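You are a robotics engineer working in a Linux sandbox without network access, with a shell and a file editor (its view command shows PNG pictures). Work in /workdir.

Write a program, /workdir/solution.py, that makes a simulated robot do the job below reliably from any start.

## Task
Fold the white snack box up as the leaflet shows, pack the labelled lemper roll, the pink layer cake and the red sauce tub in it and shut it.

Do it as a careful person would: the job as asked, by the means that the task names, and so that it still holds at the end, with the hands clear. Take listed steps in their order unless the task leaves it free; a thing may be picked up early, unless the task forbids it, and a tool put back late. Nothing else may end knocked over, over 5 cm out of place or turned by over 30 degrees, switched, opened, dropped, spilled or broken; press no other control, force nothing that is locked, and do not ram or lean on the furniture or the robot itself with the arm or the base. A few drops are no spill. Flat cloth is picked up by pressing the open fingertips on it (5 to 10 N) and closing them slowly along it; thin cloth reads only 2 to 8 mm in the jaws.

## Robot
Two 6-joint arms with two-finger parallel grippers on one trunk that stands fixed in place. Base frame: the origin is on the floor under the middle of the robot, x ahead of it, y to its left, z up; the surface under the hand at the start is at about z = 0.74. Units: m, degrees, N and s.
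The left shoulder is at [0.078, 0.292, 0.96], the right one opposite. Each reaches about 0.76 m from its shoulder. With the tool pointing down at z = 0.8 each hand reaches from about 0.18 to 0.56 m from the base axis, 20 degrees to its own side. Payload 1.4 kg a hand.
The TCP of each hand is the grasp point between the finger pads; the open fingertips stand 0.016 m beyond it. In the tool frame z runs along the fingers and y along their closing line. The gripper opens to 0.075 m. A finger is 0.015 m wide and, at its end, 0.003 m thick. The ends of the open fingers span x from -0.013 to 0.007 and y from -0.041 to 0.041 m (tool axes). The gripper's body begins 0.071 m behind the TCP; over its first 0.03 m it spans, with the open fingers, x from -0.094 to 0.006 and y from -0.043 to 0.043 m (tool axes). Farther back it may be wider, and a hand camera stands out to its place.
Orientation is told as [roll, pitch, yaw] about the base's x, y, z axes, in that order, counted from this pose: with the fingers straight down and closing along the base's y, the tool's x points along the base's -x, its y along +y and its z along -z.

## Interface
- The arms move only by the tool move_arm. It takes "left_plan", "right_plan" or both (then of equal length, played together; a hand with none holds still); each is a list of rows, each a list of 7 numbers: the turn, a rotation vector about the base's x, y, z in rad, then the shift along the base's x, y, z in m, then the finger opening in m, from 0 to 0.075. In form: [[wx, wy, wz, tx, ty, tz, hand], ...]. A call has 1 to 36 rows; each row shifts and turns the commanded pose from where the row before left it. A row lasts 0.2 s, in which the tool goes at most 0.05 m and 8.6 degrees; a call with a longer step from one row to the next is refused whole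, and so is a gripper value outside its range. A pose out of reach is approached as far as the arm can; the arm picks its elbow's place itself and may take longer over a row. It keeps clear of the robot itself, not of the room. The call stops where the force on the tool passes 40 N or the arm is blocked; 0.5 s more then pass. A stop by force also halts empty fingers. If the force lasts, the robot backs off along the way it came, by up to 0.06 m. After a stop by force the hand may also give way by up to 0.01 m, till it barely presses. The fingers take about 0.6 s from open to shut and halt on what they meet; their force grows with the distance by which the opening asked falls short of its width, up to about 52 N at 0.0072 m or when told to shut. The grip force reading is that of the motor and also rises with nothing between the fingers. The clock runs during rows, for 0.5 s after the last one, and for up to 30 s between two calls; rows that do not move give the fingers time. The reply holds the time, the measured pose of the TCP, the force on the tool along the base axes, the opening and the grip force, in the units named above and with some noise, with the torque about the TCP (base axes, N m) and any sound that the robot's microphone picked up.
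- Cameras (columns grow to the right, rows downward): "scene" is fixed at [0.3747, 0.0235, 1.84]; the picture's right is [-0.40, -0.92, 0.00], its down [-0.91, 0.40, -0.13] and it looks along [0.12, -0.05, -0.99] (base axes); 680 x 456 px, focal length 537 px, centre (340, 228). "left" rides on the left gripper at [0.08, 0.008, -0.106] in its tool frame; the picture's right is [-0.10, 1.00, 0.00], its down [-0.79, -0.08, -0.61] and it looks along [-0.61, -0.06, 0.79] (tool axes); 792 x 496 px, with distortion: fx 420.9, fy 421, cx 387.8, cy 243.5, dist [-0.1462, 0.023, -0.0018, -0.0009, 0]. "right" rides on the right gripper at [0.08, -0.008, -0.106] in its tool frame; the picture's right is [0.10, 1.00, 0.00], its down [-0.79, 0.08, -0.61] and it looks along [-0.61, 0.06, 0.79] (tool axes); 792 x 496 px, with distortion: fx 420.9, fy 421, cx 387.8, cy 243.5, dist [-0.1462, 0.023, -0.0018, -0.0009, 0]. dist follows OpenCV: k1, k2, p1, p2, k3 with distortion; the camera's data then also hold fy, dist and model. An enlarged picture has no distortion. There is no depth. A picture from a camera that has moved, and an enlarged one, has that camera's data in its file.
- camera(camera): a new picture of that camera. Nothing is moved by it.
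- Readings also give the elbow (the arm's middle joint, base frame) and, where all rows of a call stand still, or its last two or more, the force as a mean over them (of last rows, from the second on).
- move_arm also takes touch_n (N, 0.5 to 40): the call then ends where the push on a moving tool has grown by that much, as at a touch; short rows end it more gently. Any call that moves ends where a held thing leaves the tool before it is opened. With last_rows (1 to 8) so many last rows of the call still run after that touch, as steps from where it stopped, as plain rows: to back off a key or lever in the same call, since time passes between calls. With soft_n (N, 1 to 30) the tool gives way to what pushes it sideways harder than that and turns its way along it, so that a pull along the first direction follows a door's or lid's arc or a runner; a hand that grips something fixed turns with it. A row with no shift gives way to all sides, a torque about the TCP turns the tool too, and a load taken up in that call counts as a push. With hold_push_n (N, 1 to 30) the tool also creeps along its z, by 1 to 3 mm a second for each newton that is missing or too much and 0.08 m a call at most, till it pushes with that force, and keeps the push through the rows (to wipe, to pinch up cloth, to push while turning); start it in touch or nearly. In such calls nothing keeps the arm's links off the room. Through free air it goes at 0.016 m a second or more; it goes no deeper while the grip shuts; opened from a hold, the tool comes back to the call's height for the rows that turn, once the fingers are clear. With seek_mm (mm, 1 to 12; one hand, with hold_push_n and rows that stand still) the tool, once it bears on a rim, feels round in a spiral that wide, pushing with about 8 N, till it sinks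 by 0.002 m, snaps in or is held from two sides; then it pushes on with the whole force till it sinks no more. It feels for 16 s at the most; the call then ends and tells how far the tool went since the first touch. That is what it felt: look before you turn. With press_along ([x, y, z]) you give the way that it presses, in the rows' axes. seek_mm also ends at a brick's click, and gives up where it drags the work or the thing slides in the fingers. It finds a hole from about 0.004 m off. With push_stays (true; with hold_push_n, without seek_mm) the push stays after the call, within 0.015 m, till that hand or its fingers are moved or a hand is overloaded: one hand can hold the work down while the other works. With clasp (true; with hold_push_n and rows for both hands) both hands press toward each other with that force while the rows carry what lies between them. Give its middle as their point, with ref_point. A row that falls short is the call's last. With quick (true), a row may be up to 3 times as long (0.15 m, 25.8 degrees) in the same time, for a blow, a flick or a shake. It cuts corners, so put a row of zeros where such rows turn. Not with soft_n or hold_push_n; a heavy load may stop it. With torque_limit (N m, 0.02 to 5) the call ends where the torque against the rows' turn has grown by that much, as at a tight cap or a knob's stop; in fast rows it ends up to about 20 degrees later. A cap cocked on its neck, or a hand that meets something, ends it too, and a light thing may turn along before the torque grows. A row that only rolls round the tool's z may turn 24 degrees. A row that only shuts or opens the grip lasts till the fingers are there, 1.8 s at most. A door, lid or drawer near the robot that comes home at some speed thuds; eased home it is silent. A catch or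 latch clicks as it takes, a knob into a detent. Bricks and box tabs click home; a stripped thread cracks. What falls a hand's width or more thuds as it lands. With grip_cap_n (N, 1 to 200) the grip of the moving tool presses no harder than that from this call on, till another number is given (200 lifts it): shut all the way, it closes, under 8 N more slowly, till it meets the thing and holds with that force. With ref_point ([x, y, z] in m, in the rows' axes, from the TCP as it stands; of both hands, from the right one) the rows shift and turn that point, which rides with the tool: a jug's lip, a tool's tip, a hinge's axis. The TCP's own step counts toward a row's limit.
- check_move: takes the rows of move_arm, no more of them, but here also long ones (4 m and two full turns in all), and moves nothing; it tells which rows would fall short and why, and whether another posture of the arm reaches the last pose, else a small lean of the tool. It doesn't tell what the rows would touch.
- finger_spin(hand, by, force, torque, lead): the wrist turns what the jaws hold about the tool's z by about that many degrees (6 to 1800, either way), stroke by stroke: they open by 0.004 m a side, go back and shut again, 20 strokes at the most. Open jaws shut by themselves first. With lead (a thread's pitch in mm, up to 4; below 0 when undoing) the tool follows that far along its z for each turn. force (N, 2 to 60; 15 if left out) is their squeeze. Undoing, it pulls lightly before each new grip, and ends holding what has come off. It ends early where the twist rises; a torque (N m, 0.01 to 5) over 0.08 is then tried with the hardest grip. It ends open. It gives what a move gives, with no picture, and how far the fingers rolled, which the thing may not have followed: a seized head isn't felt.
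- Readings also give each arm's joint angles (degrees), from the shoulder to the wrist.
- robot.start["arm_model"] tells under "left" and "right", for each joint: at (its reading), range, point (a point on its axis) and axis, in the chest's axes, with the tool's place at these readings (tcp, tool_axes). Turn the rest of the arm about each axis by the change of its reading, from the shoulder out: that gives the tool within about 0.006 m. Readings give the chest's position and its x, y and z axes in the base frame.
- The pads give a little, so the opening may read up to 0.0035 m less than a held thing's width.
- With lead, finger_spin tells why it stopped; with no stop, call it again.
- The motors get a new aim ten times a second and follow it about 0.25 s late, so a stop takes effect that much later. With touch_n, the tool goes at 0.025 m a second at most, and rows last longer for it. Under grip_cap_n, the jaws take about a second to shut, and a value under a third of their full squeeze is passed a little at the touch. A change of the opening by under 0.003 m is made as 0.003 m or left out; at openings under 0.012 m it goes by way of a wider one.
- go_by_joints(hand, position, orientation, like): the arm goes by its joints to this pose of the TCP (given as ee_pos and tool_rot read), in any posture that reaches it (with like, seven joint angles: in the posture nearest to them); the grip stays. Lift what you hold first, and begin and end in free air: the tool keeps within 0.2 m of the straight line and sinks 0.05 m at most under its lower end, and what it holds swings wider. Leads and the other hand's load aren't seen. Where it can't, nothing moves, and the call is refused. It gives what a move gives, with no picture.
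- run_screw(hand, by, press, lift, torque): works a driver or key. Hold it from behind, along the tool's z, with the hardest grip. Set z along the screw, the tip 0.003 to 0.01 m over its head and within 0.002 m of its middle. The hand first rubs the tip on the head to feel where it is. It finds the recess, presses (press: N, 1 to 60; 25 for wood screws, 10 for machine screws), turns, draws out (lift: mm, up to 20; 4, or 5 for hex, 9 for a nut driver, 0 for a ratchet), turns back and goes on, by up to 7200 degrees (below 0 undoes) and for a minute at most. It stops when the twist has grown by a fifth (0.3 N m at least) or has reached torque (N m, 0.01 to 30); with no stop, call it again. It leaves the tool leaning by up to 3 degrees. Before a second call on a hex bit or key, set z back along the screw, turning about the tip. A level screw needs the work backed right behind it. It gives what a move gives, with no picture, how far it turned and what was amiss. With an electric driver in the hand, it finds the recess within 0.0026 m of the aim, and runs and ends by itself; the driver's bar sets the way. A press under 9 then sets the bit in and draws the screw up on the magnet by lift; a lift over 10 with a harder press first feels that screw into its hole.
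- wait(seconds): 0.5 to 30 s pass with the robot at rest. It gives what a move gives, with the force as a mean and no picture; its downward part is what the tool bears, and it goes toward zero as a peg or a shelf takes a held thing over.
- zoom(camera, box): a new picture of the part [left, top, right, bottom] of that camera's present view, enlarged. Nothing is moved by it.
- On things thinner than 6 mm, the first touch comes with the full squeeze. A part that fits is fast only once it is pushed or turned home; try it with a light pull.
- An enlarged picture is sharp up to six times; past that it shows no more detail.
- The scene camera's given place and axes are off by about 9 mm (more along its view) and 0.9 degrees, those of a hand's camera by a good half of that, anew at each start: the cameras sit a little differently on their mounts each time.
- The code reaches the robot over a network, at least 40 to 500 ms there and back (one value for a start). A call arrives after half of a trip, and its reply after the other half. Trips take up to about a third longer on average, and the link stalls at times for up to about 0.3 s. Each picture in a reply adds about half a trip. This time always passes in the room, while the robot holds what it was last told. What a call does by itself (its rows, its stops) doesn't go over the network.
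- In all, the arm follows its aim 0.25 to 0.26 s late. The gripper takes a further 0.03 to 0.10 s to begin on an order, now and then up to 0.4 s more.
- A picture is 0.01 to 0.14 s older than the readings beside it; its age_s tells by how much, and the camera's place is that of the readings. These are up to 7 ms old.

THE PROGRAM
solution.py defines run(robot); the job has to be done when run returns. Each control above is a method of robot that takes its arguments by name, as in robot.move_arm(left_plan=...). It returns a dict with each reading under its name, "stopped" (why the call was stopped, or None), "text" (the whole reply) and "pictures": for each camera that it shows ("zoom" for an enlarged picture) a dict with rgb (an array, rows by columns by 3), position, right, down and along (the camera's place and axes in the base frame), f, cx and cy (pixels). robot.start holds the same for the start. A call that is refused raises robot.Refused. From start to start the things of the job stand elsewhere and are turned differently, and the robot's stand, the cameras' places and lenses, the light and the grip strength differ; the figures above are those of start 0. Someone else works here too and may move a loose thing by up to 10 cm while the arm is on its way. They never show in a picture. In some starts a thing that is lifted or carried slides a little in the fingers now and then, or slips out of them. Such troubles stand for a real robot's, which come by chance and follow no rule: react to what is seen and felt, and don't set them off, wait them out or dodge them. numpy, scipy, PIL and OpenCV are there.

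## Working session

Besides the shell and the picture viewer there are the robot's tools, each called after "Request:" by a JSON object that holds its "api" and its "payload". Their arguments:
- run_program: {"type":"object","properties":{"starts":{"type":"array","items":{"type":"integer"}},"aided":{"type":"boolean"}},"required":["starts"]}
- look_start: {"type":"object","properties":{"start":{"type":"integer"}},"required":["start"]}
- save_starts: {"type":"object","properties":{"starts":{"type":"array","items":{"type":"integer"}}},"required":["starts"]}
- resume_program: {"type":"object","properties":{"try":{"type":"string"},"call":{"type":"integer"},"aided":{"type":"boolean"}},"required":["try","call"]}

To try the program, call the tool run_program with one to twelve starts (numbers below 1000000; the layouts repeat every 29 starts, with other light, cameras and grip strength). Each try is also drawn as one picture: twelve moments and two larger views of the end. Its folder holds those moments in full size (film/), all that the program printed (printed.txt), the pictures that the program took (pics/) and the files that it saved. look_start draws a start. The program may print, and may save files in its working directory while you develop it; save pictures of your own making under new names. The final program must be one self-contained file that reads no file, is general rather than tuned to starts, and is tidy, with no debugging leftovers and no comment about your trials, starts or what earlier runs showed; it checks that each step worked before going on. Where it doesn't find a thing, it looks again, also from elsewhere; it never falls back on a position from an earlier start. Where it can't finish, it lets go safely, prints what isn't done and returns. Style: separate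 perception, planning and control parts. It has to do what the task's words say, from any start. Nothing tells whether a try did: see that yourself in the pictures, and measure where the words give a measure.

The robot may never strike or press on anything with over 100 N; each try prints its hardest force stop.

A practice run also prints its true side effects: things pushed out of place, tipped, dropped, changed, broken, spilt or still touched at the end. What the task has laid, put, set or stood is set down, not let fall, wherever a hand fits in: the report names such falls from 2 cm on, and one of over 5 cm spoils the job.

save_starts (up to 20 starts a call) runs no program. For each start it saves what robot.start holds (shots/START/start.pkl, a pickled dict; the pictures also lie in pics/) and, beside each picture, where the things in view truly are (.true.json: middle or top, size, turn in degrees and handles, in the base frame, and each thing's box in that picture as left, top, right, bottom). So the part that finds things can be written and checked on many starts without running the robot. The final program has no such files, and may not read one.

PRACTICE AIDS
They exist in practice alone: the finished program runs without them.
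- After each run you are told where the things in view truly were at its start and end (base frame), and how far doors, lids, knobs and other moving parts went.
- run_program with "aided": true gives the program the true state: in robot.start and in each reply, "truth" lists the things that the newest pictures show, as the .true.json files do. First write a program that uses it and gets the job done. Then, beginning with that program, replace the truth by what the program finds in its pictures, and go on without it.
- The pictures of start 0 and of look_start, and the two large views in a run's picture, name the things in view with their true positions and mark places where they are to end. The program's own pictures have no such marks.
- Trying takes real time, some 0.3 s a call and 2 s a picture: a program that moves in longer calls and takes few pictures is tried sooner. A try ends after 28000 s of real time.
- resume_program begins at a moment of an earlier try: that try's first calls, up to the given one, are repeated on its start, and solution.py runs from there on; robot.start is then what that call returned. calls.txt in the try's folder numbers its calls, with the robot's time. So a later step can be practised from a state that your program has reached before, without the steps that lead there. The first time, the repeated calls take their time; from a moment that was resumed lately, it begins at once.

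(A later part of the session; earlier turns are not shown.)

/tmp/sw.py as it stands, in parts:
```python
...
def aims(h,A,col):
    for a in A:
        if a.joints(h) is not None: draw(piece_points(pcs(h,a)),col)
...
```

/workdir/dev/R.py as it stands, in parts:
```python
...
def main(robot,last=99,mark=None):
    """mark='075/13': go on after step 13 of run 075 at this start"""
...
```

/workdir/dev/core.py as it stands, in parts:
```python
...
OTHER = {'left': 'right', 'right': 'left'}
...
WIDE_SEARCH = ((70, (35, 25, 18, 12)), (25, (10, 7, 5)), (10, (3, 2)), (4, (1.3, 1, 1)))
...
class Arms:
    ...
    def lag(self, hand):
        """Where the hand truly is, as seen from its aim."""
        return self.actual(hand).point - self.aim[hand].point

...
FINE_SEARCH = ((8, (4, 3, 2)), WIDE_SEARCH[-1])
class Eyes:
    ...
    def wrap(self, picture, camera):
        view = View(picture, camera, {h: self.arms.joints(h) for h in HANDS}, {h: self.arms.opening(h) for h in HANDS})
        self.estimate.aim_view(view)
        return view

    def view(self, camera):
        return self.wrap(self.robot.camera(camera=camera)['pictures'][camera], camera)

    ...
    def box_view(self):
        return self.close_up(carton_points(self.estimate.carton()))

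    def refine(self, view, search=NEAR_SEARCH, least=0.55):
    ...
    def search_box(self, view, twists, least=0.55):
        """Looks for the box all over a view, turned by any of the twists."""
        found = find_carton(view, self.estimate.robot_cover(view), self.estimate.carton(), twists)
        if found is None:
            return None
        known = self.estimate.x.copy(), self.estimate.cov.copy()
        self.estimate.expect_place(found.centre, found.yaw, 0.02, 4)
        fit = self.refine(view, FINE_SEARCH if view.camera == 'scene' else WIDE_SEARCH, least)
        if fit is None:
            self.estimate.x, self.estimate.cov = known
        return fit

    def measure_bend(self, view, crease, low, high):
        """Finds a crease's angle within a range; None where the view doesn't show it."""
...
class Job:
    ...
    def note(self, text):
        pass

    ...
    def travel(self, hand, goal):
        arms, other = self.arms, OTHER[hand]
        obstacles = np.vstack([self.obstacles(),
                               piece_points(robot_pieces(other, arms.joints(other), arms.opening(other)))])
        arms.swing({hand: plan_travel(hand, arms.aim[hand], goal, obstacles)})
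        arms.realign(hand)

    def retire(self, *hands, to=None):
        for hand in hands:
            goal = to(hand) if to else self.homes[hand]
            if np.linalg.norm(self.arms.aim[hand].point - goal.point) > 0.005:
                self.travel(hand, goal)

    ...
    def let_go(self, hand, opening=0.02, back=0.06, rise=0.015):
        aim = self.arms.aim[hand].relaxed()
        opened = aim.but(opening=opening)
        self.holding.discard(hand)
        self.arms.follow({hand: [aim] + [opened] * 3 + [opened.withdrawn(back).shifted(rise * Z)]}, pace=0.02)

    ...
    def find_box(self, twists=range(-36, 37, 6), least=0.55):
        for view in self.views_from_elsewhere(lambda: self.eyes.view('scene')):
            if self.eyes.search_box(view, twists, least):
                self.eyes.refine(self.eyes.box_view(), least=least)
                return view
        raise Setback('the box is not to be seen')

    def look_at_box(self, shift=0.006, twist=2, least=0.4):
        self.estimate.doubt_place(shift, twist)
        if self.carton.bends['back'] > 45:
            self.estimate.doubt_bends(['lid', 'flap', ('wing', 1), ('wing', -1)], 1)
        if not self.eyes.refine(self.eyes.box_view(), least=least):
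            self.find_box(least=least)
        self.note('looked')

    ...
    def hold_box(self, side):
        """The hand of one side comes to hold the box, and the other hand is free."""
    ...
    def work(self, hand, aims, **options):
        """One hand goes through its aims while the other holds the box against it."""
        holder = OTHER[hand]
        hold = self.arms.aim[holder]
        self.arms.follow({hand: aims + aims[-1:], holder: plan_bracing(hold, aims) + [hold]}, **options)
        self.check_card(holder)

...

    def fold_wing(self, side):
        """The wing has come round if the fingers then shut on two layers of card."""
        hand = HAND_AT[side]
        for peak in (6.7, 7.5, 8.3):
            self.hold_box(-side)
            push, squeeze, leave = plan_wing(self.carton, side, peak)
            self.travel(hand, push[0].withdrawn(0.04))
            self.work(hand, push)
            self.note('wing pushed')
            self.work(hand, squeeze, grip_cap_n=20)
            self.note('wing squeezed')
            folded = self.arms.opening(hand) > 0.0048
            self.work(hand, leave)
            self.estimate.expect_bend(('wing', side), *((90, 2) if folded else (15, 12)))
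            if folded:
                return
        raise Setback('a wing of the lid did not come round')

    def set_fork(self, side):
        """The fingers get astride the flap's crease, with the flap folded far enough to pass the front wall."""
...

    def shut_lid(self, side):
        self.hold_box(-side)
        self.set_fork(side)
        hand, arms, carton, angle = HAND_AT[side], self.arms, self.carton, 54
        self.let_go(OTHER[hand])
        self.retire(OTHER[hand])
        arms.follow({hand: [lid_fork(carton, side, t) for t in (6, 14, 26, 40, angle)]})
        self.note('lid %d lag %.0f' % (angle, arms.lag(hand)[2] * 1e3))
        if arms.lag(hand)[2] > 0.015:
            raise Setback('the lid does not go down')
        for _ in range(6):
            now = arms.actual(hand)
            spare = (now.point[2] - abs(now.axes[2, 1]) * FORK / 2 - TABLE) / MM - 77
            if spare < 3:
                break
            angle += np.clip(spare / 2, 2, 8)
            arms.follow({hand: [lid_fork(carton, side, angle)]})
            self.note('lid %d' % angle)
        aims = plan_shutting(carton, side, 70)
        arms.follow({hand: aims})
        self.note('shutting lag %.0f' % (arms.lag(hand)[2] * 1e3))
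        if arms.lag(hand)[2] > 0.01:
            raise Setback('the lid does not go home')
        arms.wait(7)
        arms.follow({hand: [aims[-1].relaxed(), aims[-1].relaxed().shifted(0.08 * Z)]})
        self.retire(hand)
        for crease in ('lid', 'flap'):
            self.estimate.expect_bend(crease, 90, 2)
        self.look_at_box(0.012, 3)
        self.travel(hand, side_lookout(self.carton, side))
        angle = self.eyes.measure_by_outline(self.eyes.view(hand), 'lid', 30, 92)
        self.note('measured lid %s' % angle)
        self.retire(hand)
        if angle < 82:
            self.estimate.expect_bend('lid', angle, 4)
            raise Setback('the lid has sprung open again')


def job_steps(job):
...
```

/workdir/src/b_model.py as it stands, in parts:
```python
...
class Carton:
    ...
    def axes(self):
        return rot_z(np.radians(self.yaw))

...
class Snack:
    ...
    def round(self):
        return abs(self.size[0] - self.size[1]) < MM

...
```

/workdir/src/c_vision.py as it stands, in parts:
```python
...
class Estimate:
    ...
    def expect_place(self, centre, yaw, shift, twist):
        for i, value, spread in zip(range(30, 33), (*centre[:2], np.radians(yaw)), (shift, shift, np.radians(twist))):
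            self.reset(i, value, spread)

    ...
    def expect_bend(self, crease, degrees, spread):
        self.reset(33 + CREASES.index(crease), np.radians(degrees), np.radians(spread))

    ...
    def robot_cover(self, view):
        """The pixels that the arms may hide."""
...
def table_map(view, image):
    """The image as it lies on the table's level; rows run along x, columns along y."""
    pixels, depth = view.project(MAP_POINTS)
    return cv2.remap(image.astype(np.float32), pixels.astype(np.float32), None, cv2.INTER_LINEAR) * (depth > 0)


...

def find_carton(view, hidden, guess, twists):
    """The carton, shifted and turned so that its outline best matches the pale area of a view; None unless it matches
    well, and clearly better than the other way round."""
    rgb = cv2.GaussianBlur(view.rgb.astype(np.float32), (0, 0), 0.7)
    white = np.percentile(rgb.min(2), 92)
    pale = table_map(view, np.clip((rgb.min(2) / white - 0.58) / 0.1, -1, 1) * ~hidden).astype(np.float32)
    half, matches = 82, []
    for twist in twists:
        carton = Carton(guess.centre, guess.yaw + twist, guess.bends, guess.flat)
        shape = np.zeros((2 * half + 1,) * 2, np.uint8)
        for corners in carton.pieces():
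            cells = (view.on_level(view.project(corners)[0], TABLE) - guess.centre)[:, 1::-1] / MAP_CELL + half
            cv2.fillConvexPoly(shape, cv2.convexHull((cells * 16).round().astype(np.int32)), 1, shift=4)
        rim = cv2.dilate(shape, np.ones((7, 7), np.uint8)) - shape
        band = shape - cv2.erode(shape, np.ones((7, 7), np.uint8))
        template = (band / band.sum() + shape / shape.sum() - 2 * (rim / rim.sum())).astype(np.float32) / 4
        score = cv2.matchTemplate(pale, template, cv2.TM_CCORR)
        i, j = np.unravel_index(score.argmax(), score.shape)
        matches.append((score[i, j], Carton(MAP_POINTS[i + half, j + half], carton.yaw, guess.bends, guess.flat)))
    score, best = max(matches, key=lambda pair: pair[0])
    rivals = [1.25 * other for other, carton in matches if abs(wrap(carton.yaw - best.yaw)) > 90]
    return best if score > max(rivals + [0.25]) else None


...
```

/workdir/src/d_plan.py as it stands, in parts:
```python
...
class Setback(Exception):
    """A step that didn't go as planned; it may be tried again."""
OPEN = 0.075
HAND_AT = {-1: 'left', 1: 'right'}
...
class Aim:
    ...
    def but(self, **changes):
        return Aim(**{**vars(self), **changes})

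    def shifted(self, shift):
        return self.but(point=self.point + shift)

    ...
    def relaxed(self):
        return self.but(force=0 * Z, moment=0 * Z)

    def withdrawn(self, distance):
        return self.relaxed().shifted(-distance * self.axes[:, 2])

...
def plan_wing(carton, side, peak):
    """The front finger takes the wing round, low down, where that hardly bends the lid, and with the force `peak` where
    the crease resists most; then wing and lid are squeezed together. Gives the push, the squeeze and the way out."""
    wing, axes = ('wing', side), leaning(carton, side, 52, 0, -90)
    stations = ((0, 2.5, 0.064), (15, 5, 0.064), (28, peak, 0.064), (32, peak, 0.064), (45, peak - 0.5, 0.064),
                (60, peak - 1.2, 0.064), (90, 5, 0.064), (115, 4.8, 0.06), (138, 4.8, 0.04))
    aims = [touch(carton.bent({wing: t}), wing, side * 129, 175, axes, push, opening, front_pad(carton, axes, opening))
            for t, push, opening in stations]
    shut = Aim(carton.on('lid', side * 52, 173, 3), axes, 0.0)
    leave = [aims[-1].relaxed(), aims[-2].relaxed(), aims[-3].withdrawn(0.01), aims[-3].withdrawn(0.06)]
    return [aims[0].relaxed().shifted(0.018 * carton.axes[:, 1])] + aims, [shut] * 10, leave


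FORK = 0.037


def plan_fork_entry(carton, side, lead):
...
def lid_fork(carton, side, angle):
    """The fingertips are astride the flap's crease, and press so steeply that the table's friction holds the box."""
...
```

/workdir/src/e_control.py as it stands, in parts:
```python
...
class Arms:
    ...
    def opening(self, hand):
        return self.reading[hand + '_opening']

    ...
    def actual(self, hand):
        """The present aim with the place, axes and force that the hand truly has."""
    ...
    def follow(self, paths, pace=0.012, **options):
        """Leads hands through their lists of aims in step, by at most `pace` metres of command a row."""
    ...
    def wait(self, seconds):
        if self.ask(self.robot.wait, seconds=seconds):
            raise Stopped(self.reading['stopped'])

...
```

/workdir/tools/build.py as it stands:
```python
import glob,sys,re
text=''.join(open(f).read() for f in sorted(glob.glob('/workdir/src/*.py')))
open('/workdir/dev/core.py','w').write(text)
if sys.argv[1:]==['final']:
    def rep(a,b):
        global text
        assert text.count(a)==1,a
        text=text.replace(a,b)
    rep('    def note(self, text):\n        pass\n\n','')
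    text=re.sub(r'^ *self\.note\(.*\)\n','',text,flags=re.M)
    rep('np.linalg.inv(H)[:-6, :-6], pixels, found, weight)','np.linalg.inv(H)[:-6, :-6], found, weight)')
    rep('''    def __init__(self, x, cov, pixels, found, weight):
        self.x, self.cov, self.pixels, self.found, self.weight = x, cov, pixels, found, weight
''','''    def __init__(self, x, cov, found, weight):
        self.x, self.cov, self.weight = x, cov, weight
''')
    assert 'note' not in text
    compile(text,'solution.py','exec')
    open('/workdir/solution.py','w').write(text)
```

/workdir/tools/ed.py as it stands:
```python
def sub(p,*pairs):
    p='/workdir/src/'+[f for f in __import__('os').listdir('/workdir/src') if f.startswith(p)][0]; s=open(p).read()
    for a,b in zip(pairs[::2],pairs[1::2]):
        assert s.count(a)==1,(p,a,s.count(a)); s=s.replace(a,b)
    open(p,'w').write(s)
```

```bash
cd /workdir; grep -h "wing pushed\|wing squeezed" runs/105_start*/log.txt runs/103_start*/log.txt | sed 's/box d.*|/|/' | cut -c1-150 | head -60
```

```text
#341 wing pushed l(-90,-12,54)F(-1,-1,-9)o9 r(56,39,118)F(-1,1,0)o39 | lid=-4.1 w+=141.1
#342 wing squeezed l(-91,-12,54)F(-1,-1,-9)o9 r(54,56,116)F(-2,1,-1)o6 | lid=1.1 w+=172.0
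#350 wing pushed l(-57,42,119)F(1,1,0)o40 r(91,-10,52)F(0,1,-11)o9 | lid=-4.5 w-=144.9
#351 wing squeezed l(-53,58,116)F(1,1,-1)o7 r(91,-10,52)F(0,1,-10)o9 | lid=0.8 w-=172.0
#321 wing pushed l(-93,-11,54)F(-0,-1,-10)o9 r(59,44,118)F(-2,1,0)o40 | lid=-4.4 w+=146.2
#322 wing squeezed l(-94,-11,54)F(0,-1,-10)o9 r(55,61,117)F(-2,1,-1)o7 | lid=-0.6 w+=172.0
#330 wing pushed l(-57,42,119)F(2,1,0)o42 r(90,-10,52)F(1,-0,-9)o9 | lid=-4.5 w-=143.3
#331 wing squeezed l(-54,61,118)F(2,1,-1)o7 r(90,-10,52)F(1,-0,-9)o9 | lid=0.2 w-=172.0
#415 wing pushed l(-92,-11,55)F(-0,-2,-9)o9 r(58,39,118)F(-2,1,0)o39 | lid=-4.2 w+=145.2
#416 wing squeezed l(-92,-11,55)F(-0,-2,-9)o9 r(54,58,116)F(-2,1,-1)o7 | lid=0.4 w+=172.0
#424 wing pushed l(-56,43,121)F(1,1,0)o42 r(91,-9,52)F(0,-0,-10)o9 | lid=-4.9 w-=147.4
#425 wing squeezed l(-53,59,117)F(1,1,-1)o7 r(91,-9,52)F(0,-0,-10)o9 | lid=-0.4 w-=172.0
#335 wing pushed l(-90,-13,54)F(-1,-1,-9)o9 r(56,42,119)F(-1,1,0)o40 | lid=-4.5 w+=148.7
#336 wing squeezed l(-91,-12,54)F(-1,-2,-9)o9 r(53,59,116)F(-1,1,-1)o7 | lid=-0.1 w+=172.0
#344 wing pushed l(-56,41,119)F(1,1,0)o40 r(91,-9,52)F(1,-1,-9)o9 | lid=-4.0 w-=143.5
#345 wing squeezed l(-52,59,117)F(1,1,-1)o7 r(90,-10,52)F(1,-1,-9)o9 | lid=0.8 w-=172.0
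#321 wing pushed l(-94,-10,57)F(0,-2,-9)o9 r(58,41,117)F(-2,1,0)o40 | lid=-4.1 w+=146.2
#322 wing squeezed l(-94,-10,57)F(0,-2,-9)o9 r(54,58,117)F(-2,1,-1)o7 | lid=0.6 w+=172.0
#330 wing pushed l(-57,42,120)F(2,1,0)o40 r(92,-10,55)F(0,1,-12)o9 | lid=-4.1 w-=146.3
#331 wing squeezed l(-52,60,117)F(1,1,-1)o7 r(92,-9,55)F(-0,1,-12)o9 | lid=0.3 w-=172.0
#324 wing pushed l(-93,-13,54)F(-0,-1,-10)o9 r(59,44,119)F(-2,1,0)o40 | lid=-4.7 w+=140.7
#325 wing squeezed l(-93,-13,54)F(-0,-1,-10)o9 r(55,62,118)F(-2,1,-1)o7 | lid=0.1 w+=172.0
#333 wing pushed l(-57,43,119)F(1,1,0)o40 r(93,-11,53)F(0,-0,-10)o9 | lid=-4.4 w-=141.5
#334 wing squeezed l(-53,61,117)F(1,0,-1)o7 r(93,-12,53)F(0,0,-10)o9 | lid=0.6 w-=172.0
#340 wing pushed l(-92,-11,51)F(-0,-1,-9)o9 r(58,40,119)F(-2,2,-0)o40 | lid=-4.4 w+=145.1
#341 wing squeezed l(-92,-11,51)F(-0,-1,-9)o9 r(54,58,117)F(-1,1,-1)o7 | lid=0.4 w+=172.0
#349 wing pushed l(-58,43,118)F(2,1,0)o42 r(89,-13,51)F(1,2,-11)o9 | lid=-4.4 w-=143.8
#350 wing squeezed l(-55,60,116)F(2,1,-1)o7 r(90,-12,51)F(0,1,-11)o9 | lid=0.3 w-=172.0
#315 wing pushed l(-88,-13,51)F(-1,-2,-8)o9 r(57,42,118)F(-1,1,0)o39 | lid=-4.4 w+=146.4
#316 wing squeezed l(-88,-13,52)F(-1,-2,-8)o9 r(53,60,116)F(-1,1,-1)o7 | lid=0.3 w+=172.0
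#324 wing pushed l(-56,43,119)F(1,1,0)o40 r(93,-10,53)F(0,1,-11)o9 | lid=-4.5 w-=145.5
#325 wing squeezed l(-53,59,116)F(1,1,-1)o7 r(93,-10,53)F(0,1,-11)o9 | lid=0.6 w-=172.0
#374 wing pushed l(-90,-12,54)F(-0,-2,-9)o9 r(58,42,119)F(-2,1,-0)o39 | lid=-4.6 w+=144.5
#375 wing squeezed l(-90,-12,54)F(-0,-2,-9)o9 r(54,60,118)F(-2,1,-1)o7 | lid=0.5 w+=172.0
#383 wing pushed l(-58,43,119)F(2,1,0)o40 r(95,-10,56)F(-0,2,-12)o9 | lid=-4.3 w-=142.4
#384 wing squeezed l(-54,61,117)F(2,1,-1)o7 r(95,-10,55)F(-0,2,-12)o9 | lid=0.5 w-=172.0
#344 wing pushed l(-89,-15,54)F(-0,-0,-10)o9 r(57,40,118)F(-2,1,0)o40 | lid=-4.7 w+=150.0
#345 wing squeezed l(-89,-15,54)F(-0,-0,-10)o9 r(54,57,115)F(-2,2,-1)o7 | lid=-0.5 w+=172.0
#353 wing pushed l(-58,43,119)F(2,1,0)o42 r(93,-6,53)F(0,0,-10)o9 | lid=-4.3 w-=145.2
#354 wing squeezed l(-54,59,116)F(2,1,-1)o7 r(93,-6,53)F(0,0,-11)o9 | lid=0.2 w-=172.0
#418 wing pushed l(-91,-12,53)F(-0,-1,-9)o9 r(57,42,119)F(-2,1,0)o40 | lid=-4.6 w+=151.6
#419 wing squeezed l(-91,-12,53)F(-0,-1,-9)o9 r(54,58,117)F(-2,2,-1)o7 | lid=-0.6 w+=172.0
#427 wing pushed l(-57,43,121)F(2,1,0)o40 r(92,-8,53)F(0,0,-10)o9 | lid=-4.5 w-=142.9
#428 wing squeezed l(-54,60,118)F(2,1,-1)o6 r(91,-8,53)F(0,1,-11)o9 | lid=0.7 flap=60.1 w-=172.0
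#400 wing pushed l(-93,-11,54)F(-0,-2,-9)o9 r(57,39,117)F(-1,1,0)o39 | lid=-4.2 w+=145.1
#401 wing squeezed l(-93,-11,54)F(-0,-2,-9)o9 r(54,58,117)F(-2,1,-1)o7 | lid=0.4 w+=172.0
#409 wing pushed l(-57,42,118)F(1,1,0)o40 r(90,-10,54)F(1,0,-10)o9 | lid=-5.0 w-=143.2
#410 wing squeezed l(-53,60,116)F(1,1,-1)o7 r(90,-10,53)F(1,0,-10)o9 | lid=-0.3 w-=172.0
#296 wing pushed l(-91,-14,53)F(-1,-2,-8)o9 r(57,40,118)F(-1,1,0)o40 | lid=-3.8 w+=141.7
#297 wing squeezed l(-90,-14,53)F(-1,-2,-8)o9 r(54,58,114)F(-1,0,-1)o7 | lid=0.5 w+=172.0
#305 wing pushed l(-57,42,119)F(1,0,0)o40 r(91,-12,52)F(1,1,-10)o9 | lid=-4.4 w-=145.5
#306 wing squeezed l(-54,59,116)F(2,1,-1)o7 r(92,-11,52)F(0,-0,-10)o9 | lid=0.3 w-=172.0
#366 wing pushed l(-92,-13,54)F(-1,-2,-8)o9 r(59,41,118)F(-2,1,0)o41 | lid=-4.3 w+=144.3
#367 wing squeezed l(-92,-12,54)F(-1,-3,-8)o9 r(55,58,117)F(-3,1,-1)o7 | lid=0.7 w+=172.0
#375 wing pushed l(-56,43,120)F(1,1,0)o41 r(93,-10,52)F(0,-1,-10)o9 | lid=-4.4 w-=145.0
#376 wing squeezed l(-53,59,116)F(1,1,-1)o7 r(93,-10,52)F(0,-0,-10)o9 | lid=0.6 w-=172.0
#351 wing pushed l(-95,-9,54)F(-0,-0,-10)o9 r(56,40,118)F(-1,1,1)o39 | lid=-3.9 w+=142.4
#352 wing squeezed l(-96,-9,54)F(-0,-0,-10)o9 r(52,59,116)F(-1,0,-1)o7 | lid=0.7 w+=172.0
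#360 wing pushed l(-57,41,120)F(2,1,0)o42 r(89,-14,50)F(1,0,-9)o9 | lid=-4.2 w-=142.2
#361 wing squeezed l(-53,59,116)F(1,1,-1)o7 r(90,-14,50)F(1,-0,-9)o9 | lid=0.9 flap=62.5 w-=172.0
```

Request:
{"api": "resume_program", "payload": {"try": "runs/109_start219", "call": 336, "aided": true}}

```text
start 219: the program ran to its end; ended at 602 s after 1 calls; force stops 1, the hardest at 40 N; side effects: sb box right dust is still touched; sb box left side is still touched; sb box left inner is still touched; picture: runs/114_start219/film.png
truly, at the start (base frame, m): white snack box middle [0.476, -0.036, 0.741], turned 35.0 degrees; labelled lemper roll middle [0.491, 0.357, 0.757], turned 178.0 degrees; white snack box inside top [0.473, -0.033, 0.743], turned 35.0 degrees; pink layer cake middle [0.54, 0.252, 0.751], turned 40.0 degrees; red sauce tub middle [0.473, -0.343, 0.753], turned -113.0 degrees; white snack box left wall top middle [0.339, -0.131, 0.741], turned to -0.0 degrees (shut 90.0, open 0.0); white snack box left inner wall middle [0.31, -0.152, 0.741], turned to -0.0 degrees (shut 90.0, open 0.0); white snack box left outer wall middle [0.368, -0.111, 0.741], turned to -0.0 degrees (shut 90.0, open 0.0); white snack box left back ear middle [0.322, -0.03, 0.741], turned to 0.0 degrees (shut 90.0, open 0.0); white snack box tuck flap middle [0.318, 0.19, 0.741], turned to -0.0 degrees (shut 90.0, open 0.0); white snack box left front ear middle [0.428, -0.182, 0.741], turned to -0.0 degrees (shut 90.0, open 0.0); white snack box lid middle [0.369, 0.117, 0.741], turned to -0.0 degrees (shut 90.0, open 0.0); white snack box left lid wing middle [0.277, 0.054, 0.741], turned to 0.0 degrees (shut 90.0, open 0.0); white snack box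 back wall middle [0.422, 0.041, 0.741], turned to -0.0 degrees (shut 90.0, open 0.0); white snack box right lid wing middle [0.46, 0.181, 0.741], turned to 0.0 degrees (shut 90.0, open 0.0); white snack box front wall middle [0.529, -0.113, 0.741], turned to 0.0 degrees (shut 90.0, open 0.0)
truly, at the end (base frame, m): white snack box middle [0.434, -0.007, 0.742], turned -91.0 degrees; labelled lemper roll middle [0.45, 0.016, 0.76], turned 179.0 degrees; white snack box inside top [0.438, -0.007, 0.743], turned -91.0 degrees; pink layer cake middle [0.415, 0.018, 0.754], turned -1.0 degrees; red sauce tub middle [0.434, -0.055, 0.756], turned 137.0 degrees; white snack box right lid wing middle [0.483, -0.076, 0.868], turned to 139.5 degrees (shut 90.0, open 0.0); white snack box left wall top middle [0.435, 0.088, 0.807], turned to 89.5 degrees (shut 90.0, open 0.0); white snack box left front ear middle [0.4, 0.088, 0.773], turned to 89.6 degrees (shut 90.0, open 0.0); white snack box left inner wall middle [0.435, 0.084, 0.775], turned to 90.9 degrees (shut 90.0, open 0.0); white snack box left outer wall middle [0.435, 0.091, 0.774], turned to 89.8 degrees (shut 90.0, open 0.0); white snack box left back ear middle [0.469, 0.087, 0.773], turned to 89.6 degrees (shut 90.0, open 0.0); white snack box lid middle [0.5, -0.008, 0.866], turned to -3.6 degrees (shut 90.0, open 0.0); white snack box right wall top middle [0.433, -0.103, 0.807], turned to 89.3 degrees (shut 90.0, open 0.0); white snack box tuck flap middle [0.479, -0.008, 0.941], turned to 61.5 degrees (shut 90.0, open 0.0); white snack box front wall middle [0.372, -0.007, 0.774], turned to 89.4 degrees (shut 90.0, open 0.0); white snack box right back ear middle [0.467, -0.103, 0.773], turned to 89.5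 degrees (shut 90.0, open 0.0)
truly, parts that move: white snack box left wall top turns from 90 (shut) to 0 (open) degrees: -0 at the start, -0.1 to 91.1 on the way, 89.5 at the end; white snack box left inner wall turns from 90 (shut) to 0 (open) degrees: -0 at the start, -0 to 110.7 on the way, 90.9 at the end; white snack box left outer wall turns from 90 (shut) to 0 (open) degrees: -0 at the start, -0 to 90.4 on the way, 89.8 at the end; white snack box left back ear turns from 90 (shut) to 0 (open) degrees: 0 at the start, -1.4 to 117.4 on the way, 89.6 at the end; white snack box tuck flap turns from 90 (shut) to 0 (open) degrees: -0 at the start, -0 to 113.5 on the way, 61.5 at the end; white snack box left front ear turns from 90 (shut) to 0 (open) degrees: -0 at the start, -0 to 91.9 on the way, 89.6 at the end; white snack box lid turns from 90 (shut) to 0 (open) degrees: -0 at the start, -3.7 to 12.4 on the way, -3.6 at the end; white snack box left lid wing turns from 90 (shut) to 0 (open) degrees: 0 at the start, 0 to 1.5 on the way, 1.4 at the end
{'right_ee_pos': [0.4952, -0.0806, 0.871], 'right_opening': 0.0397, 'right_contact_force': [-0.8, -2.3, 0.4]}
white snack box [0.434, -0.007, 0.742] None 0 -91.0
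white snack box right lid wing [0.483, -0.076, 0.868] 139.5 None None
white snack box lid [0.5, -0.008, 0.866] -3.6 None None
white snack box tuck flap [0.479, -0.008, 0.941] 61.5 None None
```

```bash
cd /workdir; cp /tmp/solution109.py solution.py; cat dev/L.py; ls runs/105_start113/ | tr '\n' ' '; ls runs/105_start113/pics | tail -24 | tr '\n' ' '; tail -22 runs/105_start113/log.txt | cut -c1-200; cat runs/105_start113/pics/$(ls runs/105_start113/pics | grep zoom.json | tail -1) | head -c 900; grep -n "def leaning" -A12 src/d_plan.py; grep -n "def side_hold" -A12 src/d_plan.py
```

```text
"""offline: everything in src plus helpers"""
import glob,json,pickle,sys,time,subprocess
from PIL import Image
subprocess.run([sys.executable,'/workdir/tools/build.py'])
from core import *
exec(open('/workdir/dev/fit0.py').read())
sys.path.insert(0,'/workdir/tools')
from montage import montage
np.set_printoptions(precision=3,suppress=True,linewidth=200)
def load_pic(f):
    p=json.load(open(f.replace('.png','.json'))); p['rgb']=np.array(Image.open(f).convert('RGB')); return p
def sketch(carton,aims,looks=((0,0,-1),(1,0,0),(0,1,0)),centre=None,scale=700,size=(440,400),extra=()):
    """orthographic views; looks are in the carton's frame"""
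    ims=[]; c=carton.at(0,0,90) if centre is None else centre
    shapes=[(np.column_stack([PANELS[n].hull,np.full(len(PANELS[n].hull),1.5)])*MM@R.T+t,(235,225,180)) for n,(R,t) in carton.frames().items()]
    for h,a in aims.items():
        if a.joints(h) is not None: shapes+=[(p,(120,160,255) if h=='left' else (255,140,120)) for p in robot_pieces(h,a.joints(h),a.opening)]
    shapes+=[(p,(100,220,100)) for p in extra]
    for d in looks:
        d=carton.axes@unit(d); r=carton.axes[:,0] if abs(d[2])>0.95 else unit(np.cross(d,Z)); dn=np.cross(d,r); im=np.full((size[1],size[0],3),255,np.uint8)
        for pts,col in sorted(shapes,key=lambda s:-(s[0].mean(0)@d)):
            hull=cv2.convexHull((np.column_stack([(pts-c)@r,(pts-c)@dn])*scale+np.array(size)/2).round().astype(np.int32))
            o=im.copy(); cv2.fillConvexPoly(o,hull,col); im=cv2.addWeighted(o,0.55,im,0.45,0); cv2.polylines(im,[hull],True,(40,40,40),1,cv2.LINE_AA)
        ims.append(im)
    return ims
def pcs(h,a,cmd=False):
    q=a.joints(h)
    if q is None: return None
    if cmd: q=q+a.torques(h,q)*(1/JOINT_STIFFNESS+JOINT_GIVE)
    return robot_pieces(h,q,a.opening)
def cgap(h,a,C,without=(),fingers=True):
    p=pcs(h,a)
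    return -99 if p is None else gap(p if fingers else p[2:],carton_points(C,without))*1e3
def tgap(h,a):
    p=pcs(h,a)
    return -99 if p is None else (np.vstack(p[2:])[:,2].min()-TABLE)*1e3
def agap(l,r,cmd=False):
    a,b=pcs('left',l,cmd),pcs('right',r,cmd)
    return -99 if a is None or b is None else gap(a,piece_points(b),0.12)*1e3
def xmin(h,a,cmd=True):
    p=pcs(h,a,cmd)
    if p is None: return -99
    P=np.vstack(p[:-2]); P=P[P[:,2]<1.03]
    return P[:,0].min()*1e3
def frame(C,head,lean,roll):
    """head: lean heading (deg, box frame); roll: heading (box frame) of the tool x axis"""
    d=lambda a:C.axes@vec(cosd(a),sind(a),0)
    z=pointing(d(head),lean); R=turn(np.cross(-Z,z)/max(np.linalg.norm(np.cross(-Z,z)),1e-9),lean)
    return tool_frame(z,x=R@d(roll))
def search_hold(h,C,pt,force,cartons,others,opening=0.0,leans=(0,12,24,36),without=('base',),top=6,heads=range(0,360,30),rolls=range(0,360,30)):
    P=np.vstack([carton_points(c,without) for c in cartons]); O=np.vstack([piece_points(pcs(OTHER[h],a)) for a in others]) if others else np.zeros((0,3)); out=[]
    for lean in leans:
        for head in (heads if lean else [0]):
            for roll in rolls:
                a=Aim(C.at(*pt),frame(C,head,lean,roll),opening,force=force)
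                m=reach_margin(h,[a,a.withdrawn(0.04)])
                if m<4: continue
                p=pcs(h,a); g=gap(p,P)*1e3; o=gap(p,O,0.08)*1e3; t=tgap(h,a); xm=xmin(h,a)
                out.append((min(m/12,g/15,o/50,t/20,(xm-175)/25),head,lean,roll,round(m),round(g),round(o),round(t),round(xm)))
    out.sort(key=lambda r:(-min(r[0],1),r[2],-r[0]))
    for r in out[:top]: print('  score %.2f head %d lean %d roll %d | margin %d card %d arm %d table %d xmin %d'%r)
    return out
def judge(h,steps,hold=None,without=(),text=''):
    R=[(reach_margin(h,[a]),xmin(h,a),tgap(h,a),cgap(h,a,D,without),99 if hold is None else min(agap(*((a,hold) if h=='left' else (hold,a)),c) for c in (0,1))) for D,a in steps]
    R=np.array(R).round().astype(int); print(text,' '.join('%s %s'%(n,str(R[:,i].tolist()).replace(' ','')) for i,n in enumerate(('reach','xmin','table','card','arm')) if R[:,i].min()<(20,200,20,15,45)[i]))
def margins(h,D,a,hold,without,ahead=None):
    r=reach_margin(h,[a])
    if r<0: return (r,0,0,0,0)
    pts=carton_points(D,without); p=pcs(h,a)
    return (r,min(xmin(h,a),xmin(h,a,False)),tgap(h,a),gap(p,pts,0.03)*1e3,99 if hold is None else gap(pcs(h,a,True),hold,0.06)*1e3)
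def optimise(h,make,P,hold,without,want=(20,200,20,18,45),scale=(10,10,10,6,12),smooth=0.004,steps=(12,6,3),free=None):
    """make(i,p)->(D,aim); coordinate descent on the rows of P"""
    P=np.array(P,float); cache={}; hp=None if hold is None else piece_points(pcs(OTHER[h],hold))
    def cost(i,p):
        k=(i,*p)
        if k not in cache:
            D,a=make(i,p); m=np.array(margins(h,D,a,hp,without)); cache[k]=(np.sum((np.maximum(want-m,0)/scale)**2),m)
        return cache[k][0]
    total=lambda P:sum(cost(i,p) for i,p in enumerate(P))+smooth*np.sum(np.diff(P,axis=0)**2)/4
    best=total(P); n=len(P)
    groups=[[i] for i in range(n)]+[list(range(i)) for i in range(2,n+1)]+[list(range(i,n)) for i in range(1,n-1)]
    for st in steps:
        better=True
        while better:
            better=False
            for g in groups:
                for j in (range(P.shape[1]) if free is None else free):
                    for d in (st,-st):
                        Q=P.copy(); Q[g,j]+=d; c=total(Q)
                        if c<best-1e-3: best,P,better=c,Q,True
    print('cost %.2f'%best)
    for i,p in enumerate(P): print('  ',p.round().astype(int).tolist(),cache[(i,*p)][1].round().astype(int))
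    return P
def nearest(h,a,D,without=()):
    p=pcs(h,a); N=['f']*4+['palm','body','stick','cam','motor','wrist','fore','upper']
    r=min((gap([p[i]],carton_points(D,[m for m in NAMES if m!=n]),0.04)*1e3,str(n),N[i]) for n in NAMES if n not in without for i in range(len(p)))
    return '%.0f %s %s'%r
0.pkl 1.pkl 10.pkl 11.pkl 12.pkl 13.pkl 14.pkl 15.pkl 16.pkl 17.pkl 2.pkl 3.pkl 4.pkl 5.pkl 6.pkl 7.pkl 8.pkl 9.pkl calls.txt film film.png fit01.jpg fit02.jpg fit03.jpg fit04.jpg fit05.jpg fit06.jpg fit07.jpg fit08.jpg fit09.jpg fit10.jpg fit11.jpg fit12.jpg fit13.jpg fit14.jpg fit15.jpg fit16.jpg fit17.jpg fit18.jpg fit19.jpg fit20.jpg fit21.jpg fit22.jpg fit23.jpg fit24.jpg fit25.jpg fit26.jpg fit27.jpg fit28.jpg fit29.jpg fit30.jpg fit31.jpg fit32.jpg fit33.jpg fit34.jpg fit35.jpg fit36.jpg fit37.jpg fit38.jpg fit39.jpg fit40.jpg fit41.jpg fit42.jpg fit43.jpg fit44.jpg fit45.jpg fit46.jpg fit47.jpg fit48.jpg fit49.jpg fit50.jpg fit51.jpg fit52.jpg fit53.jpg fit54.jpg fit55.jpg fit56.jpg fit57.jpg fit58.jpg fit59.jpg fit60.jpg fit61.jpg fit62.jpg fit63.jpg fit64.jpg fit65.jpg fit66.jpg fit67.jpg fit68.jpg fit69.jpg fit70.jpg fit71.jpg fit72.jpg fit73.jpg fit74.jpg fit75.jpg fit76.jpg fit77.jpg fit78.jpg fit79.jpg fit80.jpg fit81.jpg fit82.jpg fit83.jpg fit84.jpg fit85.jpg fit86.jpg fit87.jpg fit88.jpg fit89.jpg fit90.jpg fit91.jpg fit92.jpg fit93.jpg fit94.jpg fit95.jpg log.txt map.png pics printed.txt solution.py 365_zoom.json 365_zoom.png 367_zoom.json 367_zoom.png 371_zoom.json 371_zoom.png 379_zoom.json 379_zoom.png 390_zoom.json 390_zoom.png 396_zoom.json 396_zoom.png 398_left.json 398_left.png 412_zoom.json 412_zoom.png 413_scene.json 413_scene.png 414_zoom.json 414_zoom.png 416_left.json 416_left.png 418_scene.json 418_scene.png #341 wing pushed l(-90,-12,54)F(-1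,-1,-9)o9 r(56,39,118)F(-1,1,0)o39 box d(7,5,-2) | lid=-4.1 w+=141.1
#342 wing squeezed l(-91,-12,54)F(-1,-1,-9)o9 r(54,56,116)F(-2,1,-1)o6 box d(7,4,-2) | lid=1.1 w+=172.0
MARK 15 call 343 t=732
== 16 bend the left wing
[90s 0.77 w254]#348 looked l(-96,-62,97)F(-0,-2,2)o20 r(92,-9,52)F(0,0,-10)o9 box d(8,6,-2) | i+=91.2 w+=91.8 r-=89.3
#350 wing pushed l(-57,42,119)F(1,1,0)o40 r(91,-10,52)F(0,1,-11)o9 box d(8,5,-2) | lid=-4.5 w-=144.9
#351 wing squeezed l(-53,58,116)F(1,1,-1)o7 r(91,-10,52)F(0,1,-10)o9 box d(8,5,-2) | lid=0.8 w-=172.0
MARK 16 call 352 t=769
== 17 shut the lid
[91s 0.80 w266]#353 looked l(-139,19,149)F(-1,0,1)o63 r(91,-10,52)F(0,1,-10)o9 box d(8,5,-2) | w-=92.4
[92l 0.57 w43]#355 looked l(-43,29,233)F(-0,0,1)o68 r(91,-10,52)F(0,1,-11)o9 box d(8,5,-2) | lid=-1.0
#356 entered lag [ -7.   0. -13.] l(-32,19,156)F(0,2,-3)o52 r(91,-10,52)F(0,0,-10)o9 box d(8,5,-2) | lid=0.5 flap=127.1
#357 astride lag [ -6.  -4. -11.] l(-31,37,149)F(0,-0,-3)o35 r(91,-9,52)F(0,0,-10)o9 box d(8,5,-2) | lid=5.6 flap=136.2
#360 lid 54 lag 4 l(-28,-17,115)F(1,-0,-4)o36 box d(8,0,-2) | back=91.2 lid=45.8 flap=133.5 r+=88.1?
#361 lid 62 l(-29,-27,101)F(1,-0,-4)o36 box d(8,0,-2) | lid=57.3 flap=131.0
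#362 lid 70 l(-29,-32,93)F(2,2,-6)o36 box d(8,0,-2) | lid=64.7 flap=129.6
#363 lid 74 l(-29,-35,85)F(2,2,-6)o36 box d(8,0,-2) | lid=71.0 flap=128.6
#364 shutting lag -0 l(-26,-25,66)F(1,0,-9)o64 box d(8,-7,1) | front=89.2 lid=91.1 flap=88.6
[93s 0.21 w244 REJECTED][94s 0.86 w66][95s 0.64 w224]#370 looked box d(9,5,-2) | 
#372 measured lid 92.0 true lid=91.1 l(-173,0,131)F(0,-0,-1)o75 box d(9,5,-2) | 
MARK 17 call 373 t=824
END ok | front=89.2 back=91.2? lid=91.1? flap=88.6? fe+=89.5 be+=89.5? o+=89.6 r+=88.1 i+=91.3 w+=91.7 fe-=89.5 be-=89.6? o-=89.6 r-=89.3 i-=90.1 w-=92.3
{"position": [0.1304, -0.0146, 2.144], "right": [-0.1082, -0.9941, 0.0], "down": [-0.9643, 0.105, -0.2429], "along": [0.2415, -0.0263, -0.97], "f": 2944.8, "cx": 424.6, "cy": 122.2, "age_s": 0.129}277:def leaning(carton, side, inward, forward, roll=0.0):
278-    """Tool axes for a hand that comes from one side and from the front; unrolled, its camera is at the front."""
279-    along = carton.axes @ vec(-side * np.tan(np.radians(inward)), np.tan(np.radians(forward)), -1)
280-    return tool_frame(along, x=carton.axes @ vec(side * sind(roll), -cosd(roll), 0))
281-
282-
283-FINGER_RIBS = np.vstack([np.linspace(FINGER[0][i], FINGER[0][j], 38) for i, j in ((0, 4), (2, 5), (1, 6), (3, 7))]) * MM
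284-
285-
286-def touch(carton, name, x, y, axes, force, opening=0.0, offset=TIP):
287-    """The finger that `offset` is on, or both, push on a panel's outer face, with the tip over its point (x, y)."""
288-    R, t = carton.frames()[name]
289-    aim = Aim(carton.on(name, x, y, 0), axes, opening, offset, force * R[:, 2])
360:def side_hold(carton, side, opening, press):
361-    """The fingers are astride a side wall and the plate between them bears on its top."""
362-    return Aim(carton.at(side * 95, -29, 68), leaning(carton, side, 0, 44), opening, PLATE, -press * Z)
363-
364-
365-def box_hold(carton, side):
366-    """How a hand keeps the box down: by the front wall, clear of the ear, or by its side's finished wall."""
367-    if carton.bends['front ear', side] < 45:
368-        return pinch(carton, 'front', side * 65, -72, side * 30, side).but(force=-8 * Z)
369-    if carton.bends['inner', side] < 45:
370-        return pinch(carton, 'front', side * 52, -94, side * 37, side).but(force=-8 * Z)
371-    if not carton.near(WORK_PLACE, 0.03, 9):
372-        return pinch(carton, 'front', side * 30, -98, side * 25, side).but(force=-8 * Z)
```

```bash
cd /workdir; grep -h "REJECTED" runs/10[358]_start*/log.txt | cut -c1-150 | sed 's/ box d.*//' | sort | head -70 | awk '{print}' | cut -c1-120; sed -n '/^def touch/,/^def /p' src/d_plan.py
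```

```text
[1l 0.82 w159][2s 0.07 w254 REJECTED][3l 0.68 w237][4l 0.66 w268][5l 0.73 w250][6r 0.63 w320][7r 0.62 w296][8r 0.57 w295
[66s 0.42 w276 REJECTED]!! confirm_box:1997 < take:1931 < take_box:2274 < hold_box:2295 < fold_ear:2316 < <lambda>:2476
[72s 0.39 w389 REJECTED][73s 0.53 w170][74s 0.39 w387 REJECTED]#268 looked
[75s 0.39 w387 REJECTED][76s 0.53 w171][77s 0.39 w388 REJECTED]#271 looked
[78s 0.41 w355 REJECTED]!! confirm_box:1997 < take:1931 < take_box:2274 < hold_box:2295 < fold_ear:2316 < <lambda>:2476
[79s 0.39 w388 REJECTED][80s 0.53 w171][81s 0.39 w388 REJECTED]#278 looked
[82s 0.39 w388 REJECTED][83s 0.53 w171][84s 0.39 w388 REJECTED]#281 looked
[85l 0.29 w40 REJECTED]#365 looked l(-43,31,235)F(0,0,0)o68 r(89,-14,50)F(1,-0,-9)o9
[85s 0.41 w355 REJECTED]!! confirm_box:1997 < take:1931 < take_box:2274 < hold_box:2295 < fold_ear:2316 < <lambda>:2476
[86s 0.29 w248 REJECTED][87s 0.84 w77][88s 0.63 w231]#388 looked
[86s 0.39 w388 REJECTED][87s 0.52 w171][88s 0.39 w386 REJECTED]#288 looked
[89s 0.39 w386 REJECTED][90s 0.52 w171][91s 0.39 w386 REJECTED]#291 looked
[92s 0.41 w354 REJECTED]!! confirm_box:1997 < take:1931 < take_box:2274 < hold_box:2295 < fold_ear:2316 < <lambda>:2476
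[93s 0.21 w244 REJECTED][94s 0.86 w66][95s 0.64 w224]#370 looked
def touch(carton, name, x, y, axes, force, opening=0.0, offset=TIP):
    """The finger that `offset` is on, or both, push on a panel's outer face, with the tip over its point (x, y)."""
    R, t = carton.frames()[name]
    aim = Aim(carton.on(name, x, y, 0), axes, opening, offset, force * R[:, 2])
    ribs = np.vstack([(FINGER_RIBS + Y * opening / 2) * vec(1, s, 1) for s in (1, -1) if s * offset[1] >= 0])
    ribs = ((ribs - offset) @ axes.T + aim.point - t) @ R / MM
    hull = PANELS[name].hull.astype(np.float32)
    depth = max([0] + [z for u, v, z in ribs if cv2.pointPolygonTest(hull, (float(u), float(v)), False) >= 0])
    return aim.shifted(-depth * MM * R[:, 2])


def front_pad(carton, axes, opening):
```

```bash
cd /workdir; cp -r src /tmp/src109; cat > /tmp/e1.py <<'E'
import sys; sys.path.insert(0,'/workdir/tools')
from ed import sub
sub('c','''def find_carton(view, hidden, guess, twists):
    """The carton, shifted and turned so that its outline best matches the pale area of a view; None unless it matches
    well, and clearly better than the other way round."""
    rgb = cv2.GaussianBlur(view.rgb.astype(np.float32), (0, 0), 0.7)
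    white = np.percentile(rgb.min(2), 92)
    pale = table_map(view, np.clip((rgb.min(2) / white - 0.58) / 0.1, -1, 1) * ~hidden).astype(np.float32)
''','''def find_carton(view, hidden, guess, twists, tabletop):
    """The carton, shifted and turned so that its outline best matches the pale area of the table in a view; None unless
    it matches well, and clearly better than the other way round."""
    rgb = cv2.GaussianBlur(view.rgb.astype(np.float32), (0, 0), 0.7)
    white = np.percentile(rgb.min(2), 92)
    pale = table_map(view, np.clip((rgb.min(2) / white - 0.58) / 0.1, -1, 1) * ~hidden).astype(np.float32)
    if tabletop.extent.any():
        pale[tabletop.extent == 0] = 0
''')
sub('f','''        """Looks for the box all over a view, turned by any of the twists."""
        found = find_carton(view, self.estimate.robot_cover(view), self.estimate.carton(), twists)
        if found is None:
            return None
        known = self.estimate.x.copy(), self.estimate.cov.copy()
        self.estimate.expect_place(found.centre, found.yaw, 0.02, 4)
        fit = self.refine(view, FINE_SEARCH if view.camera == 'scene' else WIDE_SEARCH, least)
        if fit is None:
            self.estimate.x, self.estimate.cov = known
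        return fit
''','''        """Looks for the box all over a view, turned by any of the twists. What is found from afar counts only if an
        enlarged picture bears it out."""
        found = find_carton(view, self.estimate.robot_cover(view), self.estimate.carton(), twists, self.tabletop)
        if found is None:
            return False
        known, afar = (self.estimate.x.copy(), self.estimate.cov.copy()), view.camera == 'scene'
        self.estimate.expect_place(found.centre, found.yaw, 0.02, 4)
        if self.refine(view, FINE_SEARCH if afar else WIDE_SEARCH, least):
            if self.refine(self.box_view(), least=0.35 if afar else least) or not afar:
                return True
        self.estimate.x, self.estimate.cov = known
        return False
''')
sub('g','''                self.eyes.refine(self.eyes.box_view(), least=least)
                return view''','''                return view''')
sub('d','''    the crease resists most; then wing and lid are squeezed together. Gives the push, the squeeze and the way out."""
''','''    the crease resists most; then wing and lid are squeezed together, briefly if the wing has been round before.
    Gives the push, the squeeze and the way out."""
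''')
sub('d','''    leave = [aims[-1].relaxed(), aims[-2].relaxed(), aims[-3].withdrawn(0.01), aims[-3].withdrawn(0.06)]
    return [aims[0].relaxed().shifted(0.018 * carton.axes[:, 1])] + aims, [shut] * 10, leave
''','''    leave = [aims[-1].relaxed(), aims[-2].relaxed(), aims[-3].withdrawn(0.01), aims[-3].withdrawn(0.06)]
    if carton.bends[wing] > 60:
        return [aims[-4].relaxed()] + aims[-3:], [shut] * 5, leave
    return [aims[0].relaxed().shifted(0.018 * carton.axes[:, 1])] + aims, [shut] * 10, leave
''')
sub('d','''FORK = 0.037
''','''FORK = 0.037
WING_PASSES = 86.5  # a wing that is bent less than this comes down on the top of the side wall
''')
sub('g','''    def fold_wing(self, side):
        """The wing has come round if the fingers then shut on two layers of card."""
        hand = HAND_AT[side]
        for peak in (6.7, 7.5, 8.3):
            self.hold_box(-side)
            push, squeeze, leave = plan_wing(self.carton, side, peak)
            self.travel(hand, push[0].withdrawn(0.04))
            self.work(hand, push)
            self.note('wing pushed')
            self.work(hand, squeeze, grip_cap_n=20)
            self.note('wing squeezed')
            folded = self.arms.opening(hand) > 0.0048
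            self.work(hand, leave)
            self.estimate.expect_bend(('wing', side), *((90, 2) if folded else (15, 12)))
            if folded:
                return
        raise Setback('a wing of the lid did not come round')
''','''    def squeeze_wing(self, side, peak):
        """The wing has come round if the fingers shut on two layers of card."""
        hand = HAND_AT[side]
        push, squeeze, leave = plan_wing(self.carton, side, peak)
        self.travel(hand, push[0].withdrawn(0.04))
        self.work(hand, push)
        self.note('wing pushed')
        self.work(hand, squeeze, grip_cap_n=20)
        self.note('wing squeezed')
        folded = self.arms.opening(hand) > 0.0048
        self.work(hand, leave)
        self.estimate.expect_bend(('wing', side), *((90, 3) if folded else (15, 12)))

    def wing_passes(self, side):
        """Whether the wing is bent far enough to go into the box; the hand on its side looks at it from above."""
        hand, wing = HAND_AT[side], ('wing', side)
        if self.carton.bends[wing] > 60:
            self.travel(hand, plan_wing(self.carton, side, 0)[2][-1])
            angle = self.eyes.measure_bend(self.eyes.view(hand), wing, 65, 110)
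            self.note('measured %s %s' % (wing, angle))
        return self.carton.bends[wing] > WING_PASSES

    def fold_wing(self, side):
        self.hold_box(-side)
        if self.wing_passes(side):
            return
        for peak in (6.7, 7.5, 8.3):
            self.squeeze_wing(side, peak)
            if self.wing_passes(side):
                return
            self.look_at_box()
        raise Setback('a wing of the lid does not stay bent')
''')
sub('g','''    def shut_lid(self, side):
        self.hold_box(-side)
        self.set_fork(side)
        hand, arms, carton, angle = HAND_AT[side], self.arms, self.carton, 54
        self.let_go(OTHER[hand])
        self.retire(OTHER[hand])
        arms.follow({hand: [lid_fork(carton, side, t) for t in (6, 14, 26, 40, angle)]})
        self.note('lid %d lag %.0f' % (angle, arms.lag(hand)[2] * 1e3))
        if arms.lag(hand)[2] > 0.015:
            raise Setback('the lid does not go down')
''','''    def lift_fork(self, hand, lid):
        """The fingers open and rise off the lid, which keeps about the angle `lid`."""
        now = self.arms.actual(hand).relaxed()
        opened = now.but(opening=OPEN)
        self.estimate.expect_bend('lid', lid, 8)
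        self.estimate.expect_bend('flap', 82, 4)
        self.arms.follow({hand: [now, opened.shifted(0.03 * Z), opened.shifted(0.1 * Z)]})
        self.note('lifted')

    def lower_lid(self, side):
        hand, arms, carton, angle = HAND_AT[side], self.arms, self.carton, 54
        arms.follow({hand: [lid_fork(carton, side, t) for t in (6, 14, 26, 40, angle)]})
        self.note('lid %d lag %.0f' % (angle, arms.lag(hand)[2] * 1e3))
        if arms.lag(hand)[2] > 0.015:
            self.lift_fork(hand, 7)
            for wing in HAND_AT:
                self.estimate.expect_bend(('wing', wing), WING_PASSES - 3, 1)
            raise Setback('the lid does not go down')
''')
sub('g','''        if arms.lag(hand)[2] > 0.01:
            raise Setback('the lid does not go home')
        arms.wait(7)
        arms.follow({hand: [aims[-1].relaxed(), aims[-1].relaxed().shifted(0.08 * Z)]})
        self.retire(hand)
''','''        if arms.lag(hand)[2] > 0.01:
            self.lift_fork(hand, 30)
            raise Setback('the lid does not go home')
        arms.wait(7)
        arms.follow({hand: [aims[-1].relaxed(), aims[-1].relaxed().shifted(0.08 * Z)]})

    def shut_lid(self, side):
        hand = HAND_AT[side]
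        for wing in [wing for wing in (-side, side) if self.carton.bends['wing', wing] < WING_PASSES - 2]:
            self.fold_wing(wing)
        self.hold_box(-side)
        self.set_fork(side)
        self.let_go(OTHER[hand])
        self.retire(OTHER[hand])
        self.lower_lid(side)
        self.retire(hand)
''')
E
python3 /tmp/e1.py && python3 tools/build.py && grep -n "def plan_travel" -A32 src/d_plan.py; cat /tmp/stub.py
```

```text
134:def plan_travel(hand, start, goal, obstacles, wanted=0.02):
135-    """The aims of a way through free air: the first one that keeps clear, else the clearest."""
136-    def raised(aim, height):
137-        options = [aim.shifted(height * Z - back * outward(hand, aim.point))
138-                   for back in (0, 0.04, 0.08, 0.12)]
139-        return [a for a in options if reach_margin(hand, [a]) > 3][:1]
140-
141-    def clearance(way):
142-        joints = [aim.joints(hand) for aim in [start] + way]
143-        opening = max(start.opening, goal.opening)
144-        ends = [room(hand, q, opening, obstacles) for q in (joints[0], joints[-1])]
145-        least = wanted
146-        for a, b in zip(joints, joints[1:]):
147-            for share in np.linspace(0, 1, 2 + int(abs(b - a).max() / 0.12))[1:]:
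148-                q = a + (b - a) * share
149-                allowed = [end + 0.03 * abs(q - e).max() - 0.003 for end, e in zip(ends, (joints[0], joints[-1]))]
150-                least = min(least, room(hand, q, opening, obstacles) + wanted - min(wanted, *allowed))
151-        return least
152-
153-    start, goal = (next((a for a in drawn_in(hand, aim.relaxed()) if reach_margin(hand, [a]) > 0), None)
154-                   for aim in (start, goal))
155-    if start is None or goal is None:
156-        raise Setback('a pose is out of reach of the %s hand' % hand)
157-    ways = [[]] + [raised(start, a) * (a > 0) + middle + raised(goal, b) * (b > 0)
158-                   for middle in ([], [rest_aim(hand)])
159-                   for a, b in ((0, 0.06), (0.06, 0), (0.06, 0.06), (0, 0.14), (0.14, 0), (0.14, 0.14), (0.24, 0.24))]
160-    best = (-np.inf, [])
161-    for way in ways:
162-        best = max(best, (clearance(way + [goal]), way + [goal]), key=lambda pair: pair[0])
163-        if best[0] >= wanted:
164-            break
165-    return best[1]
166-
import sys,os; sys.path.insert(0,'/workdir/dev')
from R import *
def run(robot): main(robot)
```

```bash
cd /workdir; cat > solution.py <<'E'
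import sys,os; sys.path.insert(0,'/workdir/dev')
from R import *
import core
S=int(os.getcwd().split('start')[-1])
MODE={219:0,97:0,113:1,114:1,169:2,177:2,178:3,179:3}[S]
pw=core.plan_wing; wp=core.Job.wing_passes; state=dict(jam=False)
def plan_wing(carton,side,peak):
    a,b,c=pw(carton,side,peak)
    short=MODE==1 or (MODE==2 and side==1) or (MODE==3 and side==-1)
    return a,(b[:2] if short and len(b)==10 else b),c
def wing_passes(self,side):
    if MODE>=2 and self.carton.bends['flap']<72: return self.carton.bends['wing',side]>60
    return wp(self,side)
core.plan_wing=plan_wing; core.Job.wing_passes=wing_passes
def run(robot): main(robot)
E
```

```text
(no output)
```

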